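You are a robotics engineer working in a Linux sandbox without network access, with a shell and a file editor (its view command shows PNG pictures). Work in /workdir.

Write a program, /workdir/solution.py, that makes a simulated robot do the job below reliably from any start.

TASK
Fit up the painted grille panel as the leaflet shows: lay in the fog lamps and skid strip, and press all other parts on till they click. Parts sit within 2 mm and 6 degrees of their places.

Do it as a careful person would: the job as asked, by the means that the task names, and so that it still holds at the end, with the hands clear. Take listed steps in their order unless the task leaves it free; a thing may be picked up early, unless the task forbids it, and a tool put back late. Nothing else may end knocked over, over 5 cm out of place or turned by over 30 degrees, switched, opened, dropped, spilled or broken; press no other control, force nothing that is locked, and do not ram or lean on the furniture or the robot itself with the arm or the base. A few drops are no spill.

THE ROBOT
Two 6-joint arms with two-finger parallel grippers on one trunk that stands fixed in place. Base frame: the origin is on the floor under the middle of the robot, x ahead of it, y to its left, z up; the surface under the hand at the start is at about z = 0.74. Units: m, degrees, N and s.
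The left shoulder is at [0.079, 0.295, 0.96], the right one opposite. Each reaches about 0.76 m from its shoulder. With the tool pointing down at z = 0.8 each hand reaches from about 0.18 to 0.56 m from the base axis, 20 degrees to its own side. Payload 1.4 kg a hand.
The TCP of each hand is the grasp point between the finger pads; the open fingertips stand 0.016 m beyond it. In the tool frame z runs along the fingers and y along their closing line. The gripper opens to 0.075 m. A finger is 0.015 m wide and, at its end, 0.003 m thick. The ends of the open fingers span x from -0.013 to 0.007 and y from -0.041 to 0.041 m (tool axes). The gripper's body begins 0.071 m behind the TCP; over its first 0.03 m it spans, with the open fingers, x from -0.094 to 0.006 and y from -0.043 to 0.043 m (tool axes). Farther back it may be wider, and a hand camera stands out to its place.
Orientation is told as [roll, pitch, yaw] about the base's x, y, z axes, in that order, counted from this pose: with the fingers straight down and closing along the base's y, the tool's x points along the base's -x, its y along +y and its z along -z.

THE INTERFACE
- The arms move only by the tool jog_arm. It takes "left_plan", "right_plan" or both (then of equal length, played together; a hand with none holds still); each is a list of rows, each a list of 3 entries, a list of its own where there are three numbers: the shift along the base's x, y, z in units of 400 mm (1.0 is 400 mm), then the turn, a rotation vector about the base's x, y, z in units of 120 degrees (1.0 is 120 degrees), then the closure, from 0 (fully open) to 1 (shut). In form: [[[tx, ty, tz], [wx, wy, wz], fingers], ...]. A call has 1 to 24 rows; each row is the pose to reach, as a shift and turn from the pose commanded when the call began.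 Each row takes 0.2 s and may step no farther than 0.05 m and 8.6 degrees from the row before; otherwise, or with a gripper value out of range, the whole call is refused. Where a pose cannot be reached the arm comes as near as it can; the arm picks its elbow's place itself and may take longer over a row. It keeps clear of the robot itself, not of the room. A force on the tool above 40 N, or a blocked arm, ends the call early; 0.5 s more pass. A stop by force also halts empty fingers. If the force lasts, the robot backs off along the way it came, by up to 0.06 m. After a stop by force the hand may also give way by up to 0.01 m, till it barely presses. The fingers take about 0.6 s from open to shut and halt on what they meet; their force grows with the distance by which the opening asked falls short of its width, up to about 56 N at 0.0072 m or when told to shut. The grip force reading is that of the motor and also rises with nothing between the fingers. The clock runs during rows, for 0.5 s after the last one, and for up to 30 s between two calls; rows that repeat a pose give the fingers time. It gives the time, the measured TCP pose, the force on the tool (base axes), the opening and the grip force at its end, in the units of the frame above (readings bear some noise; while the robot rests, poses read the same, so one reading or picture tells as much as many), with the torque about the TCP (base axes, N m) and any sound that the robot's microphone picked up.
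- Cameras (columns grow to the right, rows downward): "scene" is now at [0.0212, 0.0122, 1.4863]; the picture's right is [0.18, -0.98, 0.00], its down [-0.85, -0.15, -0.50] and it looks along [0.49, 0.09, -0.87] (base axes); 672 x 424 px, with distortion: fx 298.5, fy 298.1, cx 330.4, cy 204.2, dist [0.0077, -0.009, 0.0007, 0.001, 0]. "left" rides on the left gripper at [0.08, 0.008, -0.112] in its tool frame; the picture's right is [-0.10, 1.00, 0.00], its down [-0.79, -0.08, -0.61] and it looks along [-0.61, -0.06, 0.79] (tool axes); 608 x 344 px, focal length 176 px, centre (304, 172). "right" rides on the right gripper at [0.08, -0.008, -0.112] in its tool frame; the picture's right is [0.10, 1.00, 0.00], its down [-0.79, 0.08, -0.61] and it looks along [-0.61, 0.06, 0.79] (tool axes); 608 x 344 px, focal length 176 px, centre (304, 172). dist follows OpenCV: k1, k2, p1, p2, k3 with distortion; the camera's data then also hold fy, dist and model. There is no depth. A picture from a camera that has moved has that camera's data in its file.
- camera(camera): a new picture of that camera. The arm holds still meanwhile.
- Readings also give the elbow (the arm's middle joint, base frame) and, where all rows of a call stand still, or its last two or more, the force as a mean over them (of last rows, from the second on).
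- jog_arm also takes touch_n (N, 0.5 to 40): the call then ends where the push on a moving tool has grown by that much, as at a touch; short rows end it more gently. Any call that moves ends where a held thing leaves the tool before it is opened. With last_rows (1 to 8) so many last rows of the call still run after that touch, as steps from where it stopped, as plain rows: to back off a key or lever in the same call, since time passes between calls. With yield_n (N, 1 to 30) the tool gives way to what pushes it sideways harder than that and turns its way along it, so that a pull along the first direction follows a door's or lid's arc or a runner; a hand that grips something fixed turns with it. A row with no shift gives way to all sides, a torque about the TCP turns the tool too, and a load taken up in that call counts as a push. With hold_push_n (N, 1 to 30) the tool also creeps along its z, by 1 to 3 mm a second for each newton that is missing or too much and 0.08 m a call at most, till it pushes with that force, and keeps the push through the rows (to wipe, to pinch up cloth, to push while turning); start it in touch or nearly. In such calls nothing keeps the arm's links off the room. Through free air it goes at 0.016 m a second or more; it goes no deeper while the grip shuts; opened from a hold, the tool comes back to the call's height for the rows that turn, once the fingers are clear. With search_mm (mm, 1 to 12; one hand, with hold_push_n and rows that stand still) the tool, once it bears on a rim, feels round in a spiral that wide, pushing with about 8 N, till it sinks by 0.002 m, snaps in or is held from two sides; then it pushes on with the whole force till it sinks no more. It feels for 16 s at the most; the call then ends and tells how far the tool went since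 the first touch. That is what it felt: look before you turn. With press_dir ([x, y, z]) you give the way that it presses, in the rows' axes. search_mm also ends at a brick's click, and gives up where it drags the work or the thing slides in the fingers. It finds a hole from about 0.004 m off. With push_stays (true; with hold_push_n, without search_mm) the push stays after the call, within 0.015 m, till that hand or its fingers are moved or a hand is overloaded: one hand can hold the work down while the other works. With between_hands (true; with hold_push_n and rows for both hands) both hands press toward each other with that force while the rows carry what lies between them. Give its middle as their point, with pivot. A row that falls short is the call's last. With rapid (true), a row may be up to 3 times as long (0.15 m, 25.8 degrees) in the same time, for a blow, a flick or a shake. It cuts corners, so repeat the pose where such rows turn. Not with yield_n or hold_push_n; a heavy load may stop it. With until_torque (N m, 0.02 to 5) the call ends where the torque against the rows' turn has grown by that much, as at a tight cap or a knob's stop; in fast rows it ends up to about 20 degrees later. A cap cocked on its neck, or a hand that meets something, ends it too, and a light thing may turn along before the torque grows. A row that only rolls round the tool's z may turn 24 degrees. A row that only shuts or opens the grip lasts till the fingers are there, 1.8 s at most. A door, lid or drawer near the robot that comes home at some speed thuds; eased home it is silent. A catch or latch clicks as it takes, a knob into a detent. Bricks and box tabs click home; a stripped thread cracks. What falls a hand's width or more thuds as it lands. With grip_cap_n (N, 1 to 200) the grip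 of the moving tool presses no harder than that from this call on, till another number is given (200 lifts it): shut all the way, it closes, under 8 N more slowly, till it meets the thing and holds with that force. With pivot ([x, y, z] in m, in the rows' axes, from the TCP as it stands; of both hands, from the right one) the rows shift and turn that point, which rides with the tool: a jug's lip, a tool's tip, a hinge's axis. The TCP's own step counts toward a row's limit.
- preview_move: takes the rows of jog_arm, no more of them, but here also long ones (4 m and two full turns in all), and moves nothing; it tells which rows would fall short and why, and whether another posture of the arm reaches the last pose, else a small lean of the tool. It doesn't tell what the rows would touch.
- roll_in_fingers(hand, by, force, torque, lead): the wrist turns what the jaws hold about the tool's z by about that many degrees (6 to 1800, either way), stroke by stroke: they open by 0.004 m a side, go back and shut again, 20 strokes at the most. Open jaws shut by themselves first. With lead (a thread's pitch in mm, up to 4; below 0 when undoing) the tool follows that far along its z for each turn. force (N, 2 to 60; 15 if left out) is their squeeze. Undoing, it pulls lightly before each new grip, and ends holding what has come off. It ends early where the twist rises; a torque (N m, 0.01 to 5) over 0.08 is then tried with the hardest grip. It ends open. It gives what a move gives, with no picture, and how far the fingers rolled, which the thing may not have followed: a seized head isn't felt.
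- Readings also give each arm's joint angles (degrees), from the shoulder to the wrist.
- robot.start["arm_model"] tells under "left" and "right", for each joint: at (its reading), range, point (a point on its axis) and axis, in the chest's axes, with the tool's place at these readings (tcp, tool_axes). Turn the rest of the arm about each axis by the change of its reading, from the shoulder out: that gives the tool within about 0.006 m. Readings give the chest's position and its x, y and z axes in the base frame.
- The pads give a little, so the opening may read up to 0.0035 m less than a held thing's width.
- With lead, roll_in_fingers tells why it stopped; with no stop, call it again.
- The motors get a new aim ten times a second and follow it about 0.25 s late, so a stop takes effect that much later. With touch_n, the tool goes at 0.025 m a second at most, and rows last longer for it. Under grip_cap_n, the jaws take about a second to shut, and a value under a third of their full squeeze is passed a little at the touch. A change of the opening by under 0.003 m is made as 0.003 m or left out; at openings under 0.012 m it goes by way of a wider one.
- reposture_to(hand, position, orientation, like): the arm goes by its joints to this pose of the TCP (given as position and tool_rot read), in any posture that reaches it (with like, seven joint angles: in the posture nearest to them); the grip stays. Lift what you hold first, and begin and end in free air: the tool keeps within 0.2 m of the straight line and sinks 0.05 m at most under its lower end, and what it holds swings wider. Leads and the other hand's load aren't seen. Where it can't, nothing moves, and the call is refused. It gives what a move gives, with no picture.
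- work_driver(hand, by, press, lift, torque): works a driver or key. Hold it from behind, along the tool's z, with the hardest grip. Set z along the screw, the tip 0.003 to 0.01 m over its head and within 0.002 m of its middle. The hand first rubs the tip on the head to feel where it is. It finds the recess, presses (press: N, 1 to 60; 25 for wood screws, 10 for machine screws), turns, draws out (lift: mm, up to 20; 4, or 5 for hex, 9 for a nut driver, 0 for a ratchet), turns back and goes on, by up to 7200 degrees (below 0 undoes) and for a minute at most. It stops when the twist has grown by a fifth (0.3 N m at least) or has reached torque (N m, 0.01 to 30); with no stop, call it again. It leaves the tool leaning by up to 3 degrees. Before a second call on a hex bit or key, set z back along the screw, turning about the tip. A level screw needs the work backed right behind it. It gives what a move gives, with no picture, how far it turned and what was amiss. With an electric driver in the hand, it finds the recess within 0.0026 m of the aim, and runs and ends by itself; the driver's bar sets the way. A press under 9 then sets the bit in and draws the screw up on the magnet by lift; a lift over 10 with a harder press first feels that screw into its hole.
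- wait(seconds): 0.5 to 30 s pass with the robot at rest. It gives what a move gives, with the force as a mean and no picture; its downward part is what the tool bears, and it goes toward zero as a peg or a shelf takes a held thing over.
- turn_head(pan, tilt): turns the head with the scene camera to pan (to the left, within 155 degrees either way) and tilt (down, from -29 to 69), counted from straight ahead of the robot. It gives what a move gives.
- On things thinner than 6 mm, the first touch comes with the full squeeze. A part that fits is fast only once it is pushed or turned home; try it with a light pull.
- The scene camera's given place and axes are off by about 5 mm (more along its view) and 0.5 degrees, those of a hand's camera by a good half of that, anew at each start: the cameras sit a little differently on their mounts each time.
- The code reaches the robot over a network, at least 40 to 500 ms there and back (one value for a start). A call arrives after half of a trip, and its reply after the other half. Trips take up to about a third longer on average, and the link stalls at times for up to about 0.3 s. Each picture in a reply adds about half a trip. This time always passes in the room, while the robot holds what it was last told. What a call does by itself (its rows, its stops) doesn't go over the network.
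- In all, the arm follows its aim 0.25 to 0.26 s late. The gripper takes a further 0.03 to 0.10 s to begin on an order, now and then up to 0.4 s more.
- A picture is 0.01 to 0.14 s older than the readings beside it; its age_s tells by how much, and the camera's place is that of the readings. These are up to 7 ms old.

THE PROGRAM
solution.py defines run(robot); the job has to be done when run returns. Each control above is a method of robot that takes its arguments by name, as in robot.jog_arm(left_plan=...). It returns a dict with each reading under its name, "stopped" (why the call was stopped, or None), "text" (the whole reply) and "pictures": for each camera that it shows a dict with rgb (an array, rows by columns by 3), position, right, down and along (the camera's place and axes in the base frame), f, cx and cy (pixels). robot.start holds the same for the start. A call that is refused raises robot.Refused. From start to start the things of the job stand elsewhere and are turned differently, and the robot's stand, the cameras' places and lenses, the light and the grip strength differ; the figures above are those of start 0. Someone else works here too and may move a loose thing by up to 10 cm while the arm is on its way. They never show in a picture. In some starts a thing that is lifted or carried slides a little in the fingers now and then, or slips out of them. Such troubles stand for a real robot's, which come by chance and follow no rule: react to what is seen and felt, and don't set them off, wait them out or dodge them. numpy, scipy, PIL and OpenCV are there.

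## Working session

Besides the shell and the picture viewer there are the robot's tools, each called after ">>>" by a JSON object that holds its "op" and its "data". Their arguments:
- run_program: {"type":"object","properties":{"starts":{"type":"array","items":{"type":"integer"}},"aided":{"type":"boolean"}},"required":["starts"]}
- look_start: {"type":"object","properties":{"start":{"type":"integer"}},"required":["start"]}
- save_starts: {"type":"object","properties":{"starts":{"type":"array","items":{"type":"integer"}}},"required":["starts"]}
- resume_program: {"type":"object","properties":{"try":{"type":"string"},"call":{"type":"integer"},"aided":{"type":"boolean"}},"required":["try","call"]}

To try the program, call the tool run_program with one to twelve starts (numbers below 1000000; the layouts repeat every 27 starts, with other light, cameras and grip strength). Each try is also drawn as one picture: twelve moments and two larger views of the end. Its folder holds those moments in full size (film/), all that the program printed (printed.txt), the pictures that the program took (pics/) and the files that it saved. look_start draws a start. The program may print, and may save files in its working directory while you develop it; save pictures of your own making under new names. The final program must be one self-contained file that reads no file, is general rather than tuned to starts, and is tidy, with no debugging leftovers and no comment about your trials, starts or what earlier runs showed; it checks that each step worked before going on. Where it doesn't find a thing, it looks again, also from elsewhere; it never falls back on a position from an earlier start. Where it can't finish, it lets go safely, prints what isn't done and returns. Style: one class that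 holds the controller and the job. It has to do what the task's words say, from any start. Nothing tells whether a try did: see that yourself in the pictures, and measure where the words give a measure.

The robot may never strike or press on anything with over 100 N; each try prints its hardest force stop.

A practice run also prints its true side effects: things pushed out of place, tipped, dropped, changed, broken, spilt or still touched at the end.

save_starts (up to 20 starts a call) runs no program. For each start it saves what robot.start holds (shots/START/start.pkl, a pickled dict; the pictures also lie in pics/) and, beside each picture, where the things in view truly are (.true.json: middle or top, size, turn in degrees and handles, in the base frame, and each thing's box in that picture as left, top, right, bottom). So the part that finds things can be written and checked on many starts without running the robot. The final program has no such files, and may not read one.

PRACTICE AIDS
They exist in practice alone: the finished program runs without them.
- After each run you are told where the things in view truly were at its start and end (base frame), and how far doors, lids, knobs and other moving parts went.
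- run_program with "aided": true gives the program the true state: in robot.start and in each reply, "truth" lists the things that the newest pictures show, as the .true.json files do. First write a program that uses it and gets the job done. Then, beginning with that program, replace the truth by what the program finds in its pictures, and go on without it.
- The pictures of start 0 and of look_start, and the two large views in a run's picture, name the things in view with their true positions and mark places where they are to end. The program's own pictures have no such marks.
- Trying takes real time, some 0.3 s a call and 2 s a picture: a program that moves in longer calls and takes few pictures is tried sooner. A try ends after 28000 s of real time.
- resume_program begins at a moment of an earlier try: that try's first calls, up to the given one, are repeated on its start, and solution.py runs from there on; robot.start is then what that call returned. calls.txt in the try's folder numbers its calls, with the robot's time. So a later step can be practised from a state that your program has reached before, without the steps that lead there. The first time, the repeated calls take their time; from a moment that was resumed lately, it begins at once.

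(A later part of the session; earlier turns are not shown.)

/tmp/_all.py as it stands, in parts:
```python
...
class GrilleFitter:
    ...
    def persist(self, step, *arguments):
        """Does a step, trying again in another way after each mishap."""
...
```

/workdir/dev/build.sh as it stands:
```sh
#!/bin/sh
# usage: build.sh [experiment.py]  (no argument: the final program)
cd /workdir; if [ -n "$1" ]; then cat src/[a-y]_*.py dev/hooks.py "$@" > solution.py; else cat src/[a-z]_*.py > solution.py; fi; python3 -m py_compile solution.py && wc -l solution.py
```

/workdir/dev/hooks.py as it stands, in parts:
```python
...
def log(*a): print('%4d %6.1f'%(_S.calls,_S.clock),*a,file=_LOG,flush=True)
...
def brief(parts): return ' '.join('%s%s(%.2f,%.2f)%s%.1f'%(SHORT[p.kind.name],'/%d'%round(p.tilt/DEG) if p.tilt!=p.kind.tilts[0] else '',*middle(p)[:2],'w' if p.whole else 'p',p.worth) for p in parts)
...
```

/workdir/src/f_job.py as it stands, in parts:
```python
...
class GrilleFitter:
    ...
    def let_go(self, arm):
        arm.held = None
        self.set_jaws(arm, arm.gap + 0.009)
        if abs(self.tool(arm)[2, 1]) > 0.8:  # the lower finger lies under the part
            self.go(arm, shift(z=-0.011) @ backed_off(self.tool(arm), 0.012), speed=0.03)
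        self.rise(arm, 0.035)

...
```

```bash
cd /workdir && cat dev/early.py dev/full.py dev/res.py dev/hooks.py; ls runs | tail -40
```

```text
exec(open('/workdir/dev/plantest.py').read().split("if __name__")[0])
A=arms()
for st in map(int,sys.argv[1:]):
    P,parts=world(st); _,first=world(st)
    for kind in LEAFLET:
        for k,q in enumerate(sorted([x for x in parts if x.kind is kind],key=lambda x:-x.pose[1,3])):
            seat=P@kind.seats[k]; d=min(norm((q.pose-s)[:2,3]) for s in SHOULDER.values())
            if d>.63:
                out=[]
                for L in (first,parts):
                    x=L[[id(a) for a in parts].index(id(q))]; room=room_for(P,L,x); pl=plan_carry(A,room,x,seat); T=x.pose@pl.approach
                    out.append('cost %.0f %s w%.0f %s el%.0f fc %s hc %.0f %s'%(pl.cost,pl.arm.name[0],pl.width*1e3,ang(T),joints_for(pl.arm,T)[2]/DEG,[int(clearance(room.fine,apply(T,finger_points(pl.width+s*MM)))>0) for s in(2,7,13)],clearance(room.coarse,apply(T,HAND_POINTS))*1e3,'seat' if pl.seat is not None else ''))
                print(st,SHORT[kind.name],q.pose[:2,3],'d%.3f'%d,'v%.0f'%(apply(inverse(P),q.pose[:3,3])[1]*1e3-105),' || '.join(out),flush=True)
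            q.pose=seat
CAP=4000
def body(j): j.run(); j.take_picture('scene')
CAP=2500
def body(j):
    j.panel=np.array([[-0.09094504035174054, 0.9958559130895493, 1.6490984421615398e-12, 0.44121941515024327], [-0.9958559130895495, -0.09094504035174056, -1.5293645957466216e-13, -0.006586754809249191], [-2.3253532280344395e-15, -1.6561732473806036e-12, 1.0, 0.773999999999353], [0.0, 0.0, 0.0, 1.0]]); j.head_error=np.array([[0.9999982884369827, -0.0001291530749051244, 0.0018456550566436846, 0.00035498979106084037], [0.00013916571827477927, 0.9999852701071713, -0.005425882563300212, 0.0010485457784547014], [-0.0018449271009253773, 0.005426130128471836, 0.9999835765430457, -0.0071874440125678785], [0.0, 0.0, 0.0, 1.0]])
    j.fitted=[SimpleNamespace(kind=KINDS[k],pose=np.array(p),tilt=0) for k,p in []]
    j.clicks=sum(p.kind.clicks for p in j.fitted)
    for arm in j.arms:
        arm.opening=arm.gap
        if arm.reading[2,3]<.9: j.rise(arm,.05)
    j.room=make_room(j.fixed_bodies(),j.ground,j.table,[])
    j.roll_axis=-np.ones(3)
    j.persist(j.survey)
    for arm in j.arms: j.persist(j.calibrate,arm)
    for kind in [k for k in LEAFLET for _ in k.seats][len(j.fitted):][:1]: j.fit(kind)
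    for arm in j.arms: j.park(arm)
    j.take_picture('scene')


# ---- dev hooks ----
import pickle as _pk, time as _time, re as _re, traceback as _tb
np.set_printoptions(precision=1,suppress=True,linewidth=220)
_LOG=open('log.txt','w'); _REC=[]; _S=SimpleNamespace(n=0,clock=0,pic=None,fits=[],truth={},calls=0,t0=_time.time())
U=np.array([MM,MM,MM,DEG,DEG,DEG]); KINDS={k.name:k for k in LEAFLET}
def log(*a): print('%4d %6.1f'%(_S.calls,_S.clock),*a,file=_LOG,flush=True)
def rpy(T): return Rotation.from_matrix((T@FINGERS_DOWN)[:3,:3]).as_euler('xyz',degrees=True).round().astype(int)
def _things(r):
    t=r.get('truth') or []
    return t['things'] if isinstance(t,dict) else t
class Tap:
    def __init__(s,r):
        s.r=r; s.start=r.start; _S.truth=_things(r.start)
        if len(r.start['pictures'])<3: s.start=dict(r.wait(seconds=1),pictures={c:r.camera(camera=c)['pictures'][c] for c in ('left','right')})
    def __getattr__(s,name):
        f=getattr(s.r,name)
        if name=='Refused': return f
        def g(**kw):
            if _time.time()-_S.t0>CAP: raise TimeoutError('cap')
            r=f(**kw); _S.calls+=1; _S.clock=r.get('clock',_S.clock); _S.last=r
            if name=='camera':
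                _S.n+=1; _S.truth=_things(r); d=r['pictures'][kw['camera']]
                cv2.imwrite('i%03d.jpg'%_S.n,np.asarray(d['rgb'])[...,::-1],[cv2.IMWRITE_JPEG_QUALITY,97,cv2.IMWRITE_JPEG_SAMPLING_FACTOR,cv2.IMWRITE_JPEG_SAMPLING_FACTOR_444])
                _REC.append(dict(what='pic',n=_S.n,cam=kw['camera'],data={k:v for k,v in d.items() if k!='rgb'},truth=_S.truth,call=_S.calls))
            else:
                extra=[l for l in r['text'].split('\n') if l.strip() and 'joints allow' not in l and not _re.match(r'(left_|right_|chest|head|clock|truth|stops so far)',l)]
                opts={k:v for k,v in kw.items() if 'plan' not in k and k!='press_dir'}; h='left' if 'left_plan' in kw else 'right'
                if extra or r.get('stopped'): log('   ',name,opts,'F',r.get(h+'_wrist_force'),'w',r.get(h+'_gripper_width'),r.get('stopped') or '',' | '.join(extra)[:400])
            return r
        return g
_trace=trace
def _name(shape):
    return next((k.name for k in LEAFLET+[BLOCK] if k.shape is shape),'panel' if shape is PANEL else 'palm' if shape is PALM else 'f1' if shape is FINGERS[1] else 'f-1' if shape is FINGERS[-1] else '?')
def trace(picture,belief,place,bodies,others):
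    f=_trace(picture,belief,place,bodies,others)
    _REC.append(dict(what='fit',n=_S.n,name=_name(bodies[0][0]),T0=place(belief.mean),T=place(f.mean),bodies=[(_name(s),p) for s,p in bodies],others=[(_name(s),p) for s,p in others],share=f.share,length=f.length,surprise=f.surprise))
    log('      #%d fit %s share %.2f len %d surprise %.1f'%(_S.n,_REC[-1]['name'],f.share,f.length,f.surprise))
    return f
def dump(): _pk.dump(_REC,open('rec.pkl','wb'))
def truth_parts(T):
    return [SimpleNamespace(kind=KINDS[t['name']],tilt=KINDS[t['name']].tilts[0],fitted=False,pose=lying(KINDS[t['name']],*t['centre'][:2],t['yaw']*DEG,KINDS[t['name']].tilts[0])) for t in T if t['name'] in KINDS]
def true_part(j,kind,c):
    L=[t for t in _S.truth if t['name']==kind.name]
    return min(L,key=lambda t:norm(t['centre']-c)) if L else None
def true_of(j,part,pose):
    c=apply(pose,part.kind.shape.centre); t=true_part(j,part.kind,c)
    if t is None or norm(t['centre']-c)>.15: return ''
    return 'true-ref %s yaw %d tilt %d'%((t['centre']-c)*1e3,t['yaw'],t['tilt'])
SHORT={k.name:n for k,n in zip(LEAFLET,['s4','s3','s2','s1','fog','ring','run','sens','tow','cam','radar','strip','rivet'])}
def brief(parts): return ' '.join('%s%s(%.2f,%.2f)%s%.1f'%(SHORT[p.kind.name],'/%d'%round(p.tilt/DEG) if p.tilt!=p.kind.tilts[0] else '',*middle(p)[:2],'w' if p.whole else 'p',p.worth) for p in parts)
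def ang(T): return 'L%.0f/%.0f'%(np.arccos(min(-T[2,2],1))/DEG,np.arcsin(T[2,1])/DEG)
def wrap(j,name,before=None,after=None):
    f=getattr(j,name)
    def g(*a,**k):
        if before: before(*a,**k)
        r=f(*a,**k)
        if after: after(r,*a,**k)
        return r
    setattr(j,name,g)
_print=print
def print(*a,**k):
    if 'file' in k: _print(*a,**k)
    else: log('PRINT',*a)
def instrument(j):
    S=_S; S.plan=None
    def state(): return dict(panel=j.panel,parts=[(p.kind.name,p.pose,f,p.tilt) for f,L in ((True,j.fitted),(False,j.loose)) for p in L])
    def sv(r):
        cnt={SHORT[k.name]:len(of_kind(j.loose+j.fitted,k))-len(k.seats) for k in LEAFLET}
        log('SURVEY #%d'%S.n,{k:v for k,v in cnt.items() if v},'extra',len(j.sightings)-len(j.loose),'block',len(j.blocks)); log('  parts',brief(j.loose))
        log('  truth',' '.join('%s(%.3f,%.3f,%.3f)t%d'%(SHORT.get(t['name']),*t['centre'],t['tilt']) for t in S.truth))
    wrap(j,'survey',after=sv)
    def nt(v,pic,hiding=()):
        log('  notice #%d'%S.n,brief([p for p in j.loose if p.eye is v.eye]),'| extra',brief([m[0] for m in others_than(j.sightings,j.loose) if m[0].eye is v.eye]),*(['| block',j.blocks[0].pose[:2,3]*1e3,round(heading(j.blocks[0].pose[:,0])/DEG)] if j.block_moved else []))
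        _REC.append(dict(what='notice',n=S.n,pose=pic.pose,hiding=[(_name(s),p) for s,p in hiding],**state()))
    wrap(j,'notice',after=nt)
    def pl(p,*a,**k):
        S.plan=p; log('PLAN',SHORT[p.part.kind.name],p.arm.name,'cost %.0f'%p.cost,'at',p.part.pose[:2,3]*1e3,rpy(p.part.pose@p.approach),'->',rpy(p.end@p.grip),'w%.0f'%(p.width/MM),'seat' if p.seat is not None else 'STOP %s'%(p.end[:2,3]*1e3),'#%d'%S.n,true_of(j,p.part,p.part.pose))
    wrap(j,'single_out',after=pl)
    wrap(j,'sight',after=lambda r,arm,p:arm.held or log('  sight #%d'%S.n,to_vector(shift(*-PAD)@inverse(j.tool(arm))@p.pose@S.plan.approach@shift(*PAD))/U,true_of(j,p,p.pose)))
    wrap(j,'pick',after=lambda r,p:log(' picked #%d gap %.1f'%(S.n,p.arm.gap/MM),'grip',to_vector(shift(*-PAD)@j.in_hand(p.arm)@p.grip@shift(*PAD))/U,true_of(j,p.part,p.arm.taken_from)))
    wrap(j,'check_grip',after=lambda r,arm,*a:log('  #%d at'%S.n,to_vector(inverse(S.plan.end)@j.part_pose(arm))/U,'Fz %.0f'%arm.force[2],true_of(j,arm.held,S.plan.end)))
    _steer=j.steer
    def stw(arm,w,sp):
        q0=arm.joints.copy(); c0=backward(inverse(SHOULDER[arm.name])@arm.command); r=_steer(arm,w,sp)
        _REC.append(dict(what='steer',arm=arm.name,call=S.calls,n=S.n,q0=q0,c0=c0,w=np.float32(w),c=backward(inverse(SHOULDER[arm.name])@arm.command),q=arm.joints.copy(),F=arm.force,held=bool(arm.held),by=[f.name for f in _tb.extract_stack()[-5:-1]])); return r
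    j.steer=stw
    _jog=j.jog; S.F=[]
    def jg(arm,*a): _jog(arm,*a); S.F.append(round(float(norm(arm.force))))
    j.jog=jg
    wrap(j,'press',before=lambda arm:S.F.clear(),after=lambda r,arm:log('  press',SHORT[j.fitted[-1].kind.name],arm.name,ang(j.tool(arm)),S.F,'NOCLICK' if j.click_due() else 'ok'))
    wrap(j,'insert',after=lambda r,p:(log(' inserted',SHORT[p.part.kind.name]),dump()))
    wrap(j,'touch_down',after=lambda r,arm,t:setattr(S,'tz',(lowest(j.tool(arm),fingertips(arm.gap))-TABLE_Z)/MM))
    wrap(j,'feel_table',after=lambda r,arm,t:log('  felt %.1f'%S.tz,r))
    wrap(j,'take_back',after=lambda r,p:log('TAKEBACK gap %.1f'%(p.arm.gap/MM)))
    wrap(j,'is_home',after=lambda r,p,l:p.part.kind is SKID_STRIP and log('STRIPHOME',r,to_vector(inverse(p.seat)@j.in_hand(p.arm))/U,true_of(j,p.part,p.seat)))
    wrap(j,'shove',before=lambda p,a,r:log('SHOVE',p.kind.name,a.name,rpy(r[0]),(r[2]-r[1])[:2,3]*1e3,'z %.0f'%((apply(r[0],PAD)[2]-TABLE_Z)/MM)))
    wrap(j,'pick',before=lambda p:p is not S.plan and (setattr(S,'plan',p),log('ROLL',p.arm.name,rpy(p.part.pose@p.approach),'->',rpy(p.end@p.grip),p.end[:2,3]*1e3,joints_for(p.arm,p.end@p.grip)/DEG)))
    wrap(j,'look_for',before=lambda k:log('LOOKROUND',k.name))
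def run(robot):
    j=GrilleFitter(Tap(robot)); instrument(j)
    try: body(j)
    except TimeoutError: log('CAP')
    except Exception: log(_tb.format_exc()); _print(_tb.format_exc()[-500:])
    log('END fitted %d clicks %d fails %d real %.0f cpu %.0f'%(len(j.fitted),j.clicks,len(j.failures),_time.time()-_S.t0,_time.process_time())); dump()
043_start3009
043_start3010
043_start3011
044_start3012
044_start3013
044_start3014
044_start3015
044_start3016
044_start3017
044_start3018
044_start3019
044_start3020
044_start3021
044_start3022
044_start3023
045_start3013
045_start3018
045_start3021
046_start3013
047_start3013
048_start3013
049_start3999
049_start4012
049_start4013
049_start4014
049_start4015
049_start4016
049_start4017
049_start4018
049_start4019
049_start4020
049_start4021
049_start4039
050_start4039
051_start4039
052_start4039
053_start4039
054_start4039
055_start4039
056_start4039
```

```bash
cd /workdir && sed -i 's/shift(z=-0.011) @ backed_off/shift(z=-0.006) @ backed_off/' src/f_job.py && grep -n "z=-0.006" src/f_job.py && cat dev/rs.sh dev/rd.sh; grep -n "PLAN\|PRINT\|SHOVE\|picked\|SURVEY\|LOOKROUND" runs/049_start4013/log.txt | tail -40 | cut -c1-220
```

```text
520:            self.go(arm, shift(z=-0.006) @ backed_off(self.tool(arm), 0.012), speed=0.03)
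#!/bin/sh
# usage: rs.sh runfolder -> only troubles, with the plan they belong to
/workdir/dev/rd.sh $1 | sed -E 's/Trouble: //; s/stopped in row [0-9]+ \((left|right) hand\): //; s/the (left|right) arm was held up //; s/\(the readings.*//' | awk '/PLAN/{p=$0; sub(/^ *[0-9]+ [0-9.]+ PLAN /,"",p); sub(/ true-ref.*/,"",p)} /picked|inserted| press |LOOKROUND|SURVEY| sight /{s=$3" "$4} /PLAN/{s="plan"} /#[0-9]+ at /{s="at "$3} /PRINT/{sub(/PRINT /,""); print $0" <"s"> "p; p=""} /LOOKROUND|END|Error|pop|thud/{print}' | cut -c1-210
#!/bin/sh
# usage: rd.sh runfolder  -> filtered log
grep -vE ' fit |  parts |  truth |  notice ' runs/$1/log.txt | sed -E 's/  +/ /g; s/jog_arm \{\} //; s/; the commanded pose.*//' | cut -c1-170
344: 436  938.6  picked #110 gap 14.8 grip [-0.5  0.1  1.2 -0.2  0.2  0. ] true-ref [-7.2  9.3  1.4] yaw 158 tilt 0
369: 477 1023.2 PLAN sens right cost 0 at [ 364.5 -190.5] [ 0  0 85] -> [  0   0 135] w22 seat #120 true-ref [-7.5  8.5 -0.5] yaw 148 tilt 0
379: 488 1044.7  picked #123 gap 20.5 grip [ 1.2 -0.1  0.6 -0.2 -1.7 -0. ] true-ref [-8.2  9.  -0.2] yaw 148 tilt 0
395: 513 1093.5 PLAN sens right cost 21 at [ 454.5 -457.5] [  0 -40 -10] -> [  0 -40  45] w22 seat #129 true-ref [-10.5   7.5  -0.5] yaw 34 tilt 0
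406: 524 1111.9  picked #132 gap 20.5 grip [-0.7  0.  -0.  -0.   0.3  0. ] true-ref [-10.7   9.9  -0.7] yaw 34 tilt 0
427: 555 1184.3 PLAN tow right cost 5 at [ 613.5 -261. ] [  0 -24  28] -> [  0 -24   0] w31 seat #138 true-ref [-9.5  8.  -0.5] yaw -176 tilt 0
437: 568 1206.0  picked #141 gap 29.3 grip [-0.9  0.1 -0.7 -0.1 -1.3  0.1] true-ref [-8.8  8.2  0.9] yaw -176 tilt 0
456: 593 1256.8 PLAN cam right cost 171 at [ 662.6 -154.7] [  0 -32 -11] -> [  0 -32 -59] w27 STOP [ 400.1 -447.8] #147 true-ref [-8.  9.  0.] yaw -12 tilt 90
465: 603 1277.4  picked #149 gap 25.5 grip [ 1.  -0.  -4.4  0.   0.3 -0. ] true-ref [-8.2 10.1 -0. ] yaw -12 tilt 90
475: 612 1299.5 PLAN cam right cost 91 at [ 399.9 -447.2] [   0   38 -148] -> [  0 -52   0] w26 seat #151 true-ref [-8.5  8.5  0. ] yaw -60 tilt 90
488: 625 1322.7  picked #154 gap 25.1 grip [ 0.1  0.   0.9  0.2  0.7 -0.4] true-ref [-8.4  8.4 -0.1] yaw -59 tilt 90
503: 649 1372.0 PLAN radar right cost 12 at [ 459. -300.] [  0 -36  24] -> [  0 -36  90] w24 seat #160 true-ref [-9.   9.  -0.5] yaw 23 tilt 0
513: 659 1389.7  picked #163 gap 22.4 grip [ 0.1 -0.1 -1.1 -0.2  1.8  0.1] true-ref [-9.1  7.5 -0.5] yaw 24 tilt 0
529: 689 1461.8 PLAN strip right cost 5 at [ 499.5 -376.5] [  0 -16   6] -> [  0 -16  90] w24 seat #169 true-ref [-9.5  6.5 -0. ] yaw -174 tilt 0
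539: 701 1480.8  picked #172 gap 22.8 grip [-0.8  0.  -0.1 -0.1  0.1 -0. ] true-ref [-8.8  8.3 -0.6] yaw -174 tilt 0
561: 723 1518.5 PLAN rivet right cost 14 at [310.9 -51.2] [  0 -39 101] -> [  0  36 150] w16 seat #181 
571: 736 1540.1  picked #184 gap 14.4 grip [-1.3  0.1  0.  -0.   0.2 -0. ] 
586: 760 1588.5 PLAN rivet right cost 17 at [ 370.9 -114. ] [  0 -39  94] -> [  0  36 150] w16 seat #190 
596: 772 1612.5  picked #193 gap 14.4 grip [-0.9  0.1 -1.2  0.   0.3  0. ] 
611: 797 1661.1 PLAN rivet right cost 59 at [ 504.4 -191. ] [  0  -1 -31] -> [ 0 -1 81] w16 STOP [322.1 -23.8] #199 
619: 809 1684.1  picked #201 gap 14.4 grip [-0.1  0.  -4.   0.1 -0.1 -0. ] 
624: 821 1719.2 PLAN rivet left cost 14 at [318.4 -25.5] [  0 -39 -95] -> [   0   36 -150] w16 seat #203 
634: 835 1742.9  picked #206 gap 14.4 grip [-2.  -0.1  0.1  0.   0.1  0. ] 
648: 862 1794.5 SURVEY #212 {'rivet': -1} extra 1 block 1
651: 862 1794.5 LOOKROUND push rivet
676: 894 1904.6 PRINT Trouble: no push rivet is in sight.
678: 900 1917.1 SURVEY #223 {'rivet': -1} extra 1 block 1
681: 900 1917.1 LOOKROUND push rivet
704: 931 2019.8 PRINT Trouble: no push rivet is in sight.
706: 937 2035.6 SURVEY #234 {} extra 1 block 1
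709: 937 2035.6 PRINT Trouble: neither hand can get there.
711: 939 2038.8 SURVEY #235 {'rivet': -1} extra 1 block 1
714: 939 2038.8 LOOKROUND push rivet
740: 971 2161.5 PRINT Trouble: no push rivet is in sight.
742: 977 2176.0 SURVEY #246 {} extra 1 block 1
748: 980 2184.5 LOOKROUND push rivet
774:1014 2310.5 PRINT Trouble: no push rivet is in sight.
776:1020 2322.1 SURVEY #258 {} extra 1 block 1
779:1020 2322.1 PRINT Trouble: neither hand can get there.
780:1020 2322.1 PRINT Not done: push rivet
```

```bash
cd /workdir && cat > dev/t_far.py <<'E'
CAP=2500
def body(j):
    j.persist(j.survey)
    for arm in j.arms: j.persist(j.calibrate,arm)
    far=j.persist(j.far_parts); log('FAR',brief(far))
    for part in far:
        try: j.persist(j.fetch,part)
        except RuntimeError: j.persist(j.free_hands); log('FETCHFAILED')
    j.persist(j.survey)
E
dev/build.sh dev/t_far.py; grep -n "PLAN\|PRINT\|SHOVE\|picked\|SURVEY\|LOOKROUND" runs/049_start4013/log.txt | head -14 | cut -c1-220
```

```text
1986 solution.py
9:   5   14.5 SURVEY #1 {} extra 0 block 1
46:  49  146.7 SURVEY #17 {} extra 0 block 1
55:  52  165.8 PLAN rivet right cost 242 at [ 781.6 -264.1] [ 24 -44 -33] -> [  4 -43  53] w19 STOP [ 316.4 -397.7] #18 
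65:  62  188.5 PRINT Trouble: the fingers missed the push rivet.
69:  67  201.1 PLAN rivet right cost 47 at [ 453.4 -201.4] [  0   1 -36] -> [ 0  1 97] w16 STOP [310.9 -52.5] #21 
77:  78  225.2  picked #23 gap 14.4 grip [ 2.  -0.  -2.3 -0.1  0.1 -0. ] 
82:  90  257.4 PLAN s4 left cost 15 at [306. 144.] [  0  24 -89] -> [ 0 24 90] w12 seat #25 true-ref [-8.  7.  0.] yaw -89 tilt 0
92: 101  280.3  picked #28 gap 11.0 grip [ 0.8  0.1  1.5 -0.1 -0.1  0.2] true-ref [-7.5  9.3  1.3] yaw -89 tilt 0
107: 126  330.6 PLAN s3 left cost 5 at [348.   13.5] [  0  12 -86] -> [ 0 12 90] w12 seat #34 true-ref [-8.   7.5  0. ] yaw -85 tilt 0
117: 138  352.4  picked #37 gap 11.0 grip [ 0.4  0.1  1.4 -0.1 -0.4  0.2] true-ref [-8.8  9.2  0.2] yaw -85 tilt 0
134: 162  397.2 PLAN s2 left cost 2 at [ 270. -126.] [  0 -12 -92] -> [  0 -12 -90] w12 seat #43 true-ref [-8.  9.  0.] yaw -92 tilt 0
146: 173  417.2  picked #46 gap 11.0 grip [-0.5 -0.1  0.9 -0.  -0.6 -0.1] true-ref [-8.3  9.5  0.2] yaw -92 tilt 0
161: 198  464.1 PLAN s1 left cost 1 at [364.5 298.5] [ 0 -8 87] -> [  0  -8 -90] w12 seat #52 true-ref [-7.5  7.5  0. ] yaw -93 tilt 0
171: 211  486.1  picked #55 gap 11.0 grip [ 0.1 -0.3  1.  -0.  -0.4  0.2] true-ref [-7.7  7.2  1.2] yaw -93 tilt 0
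```

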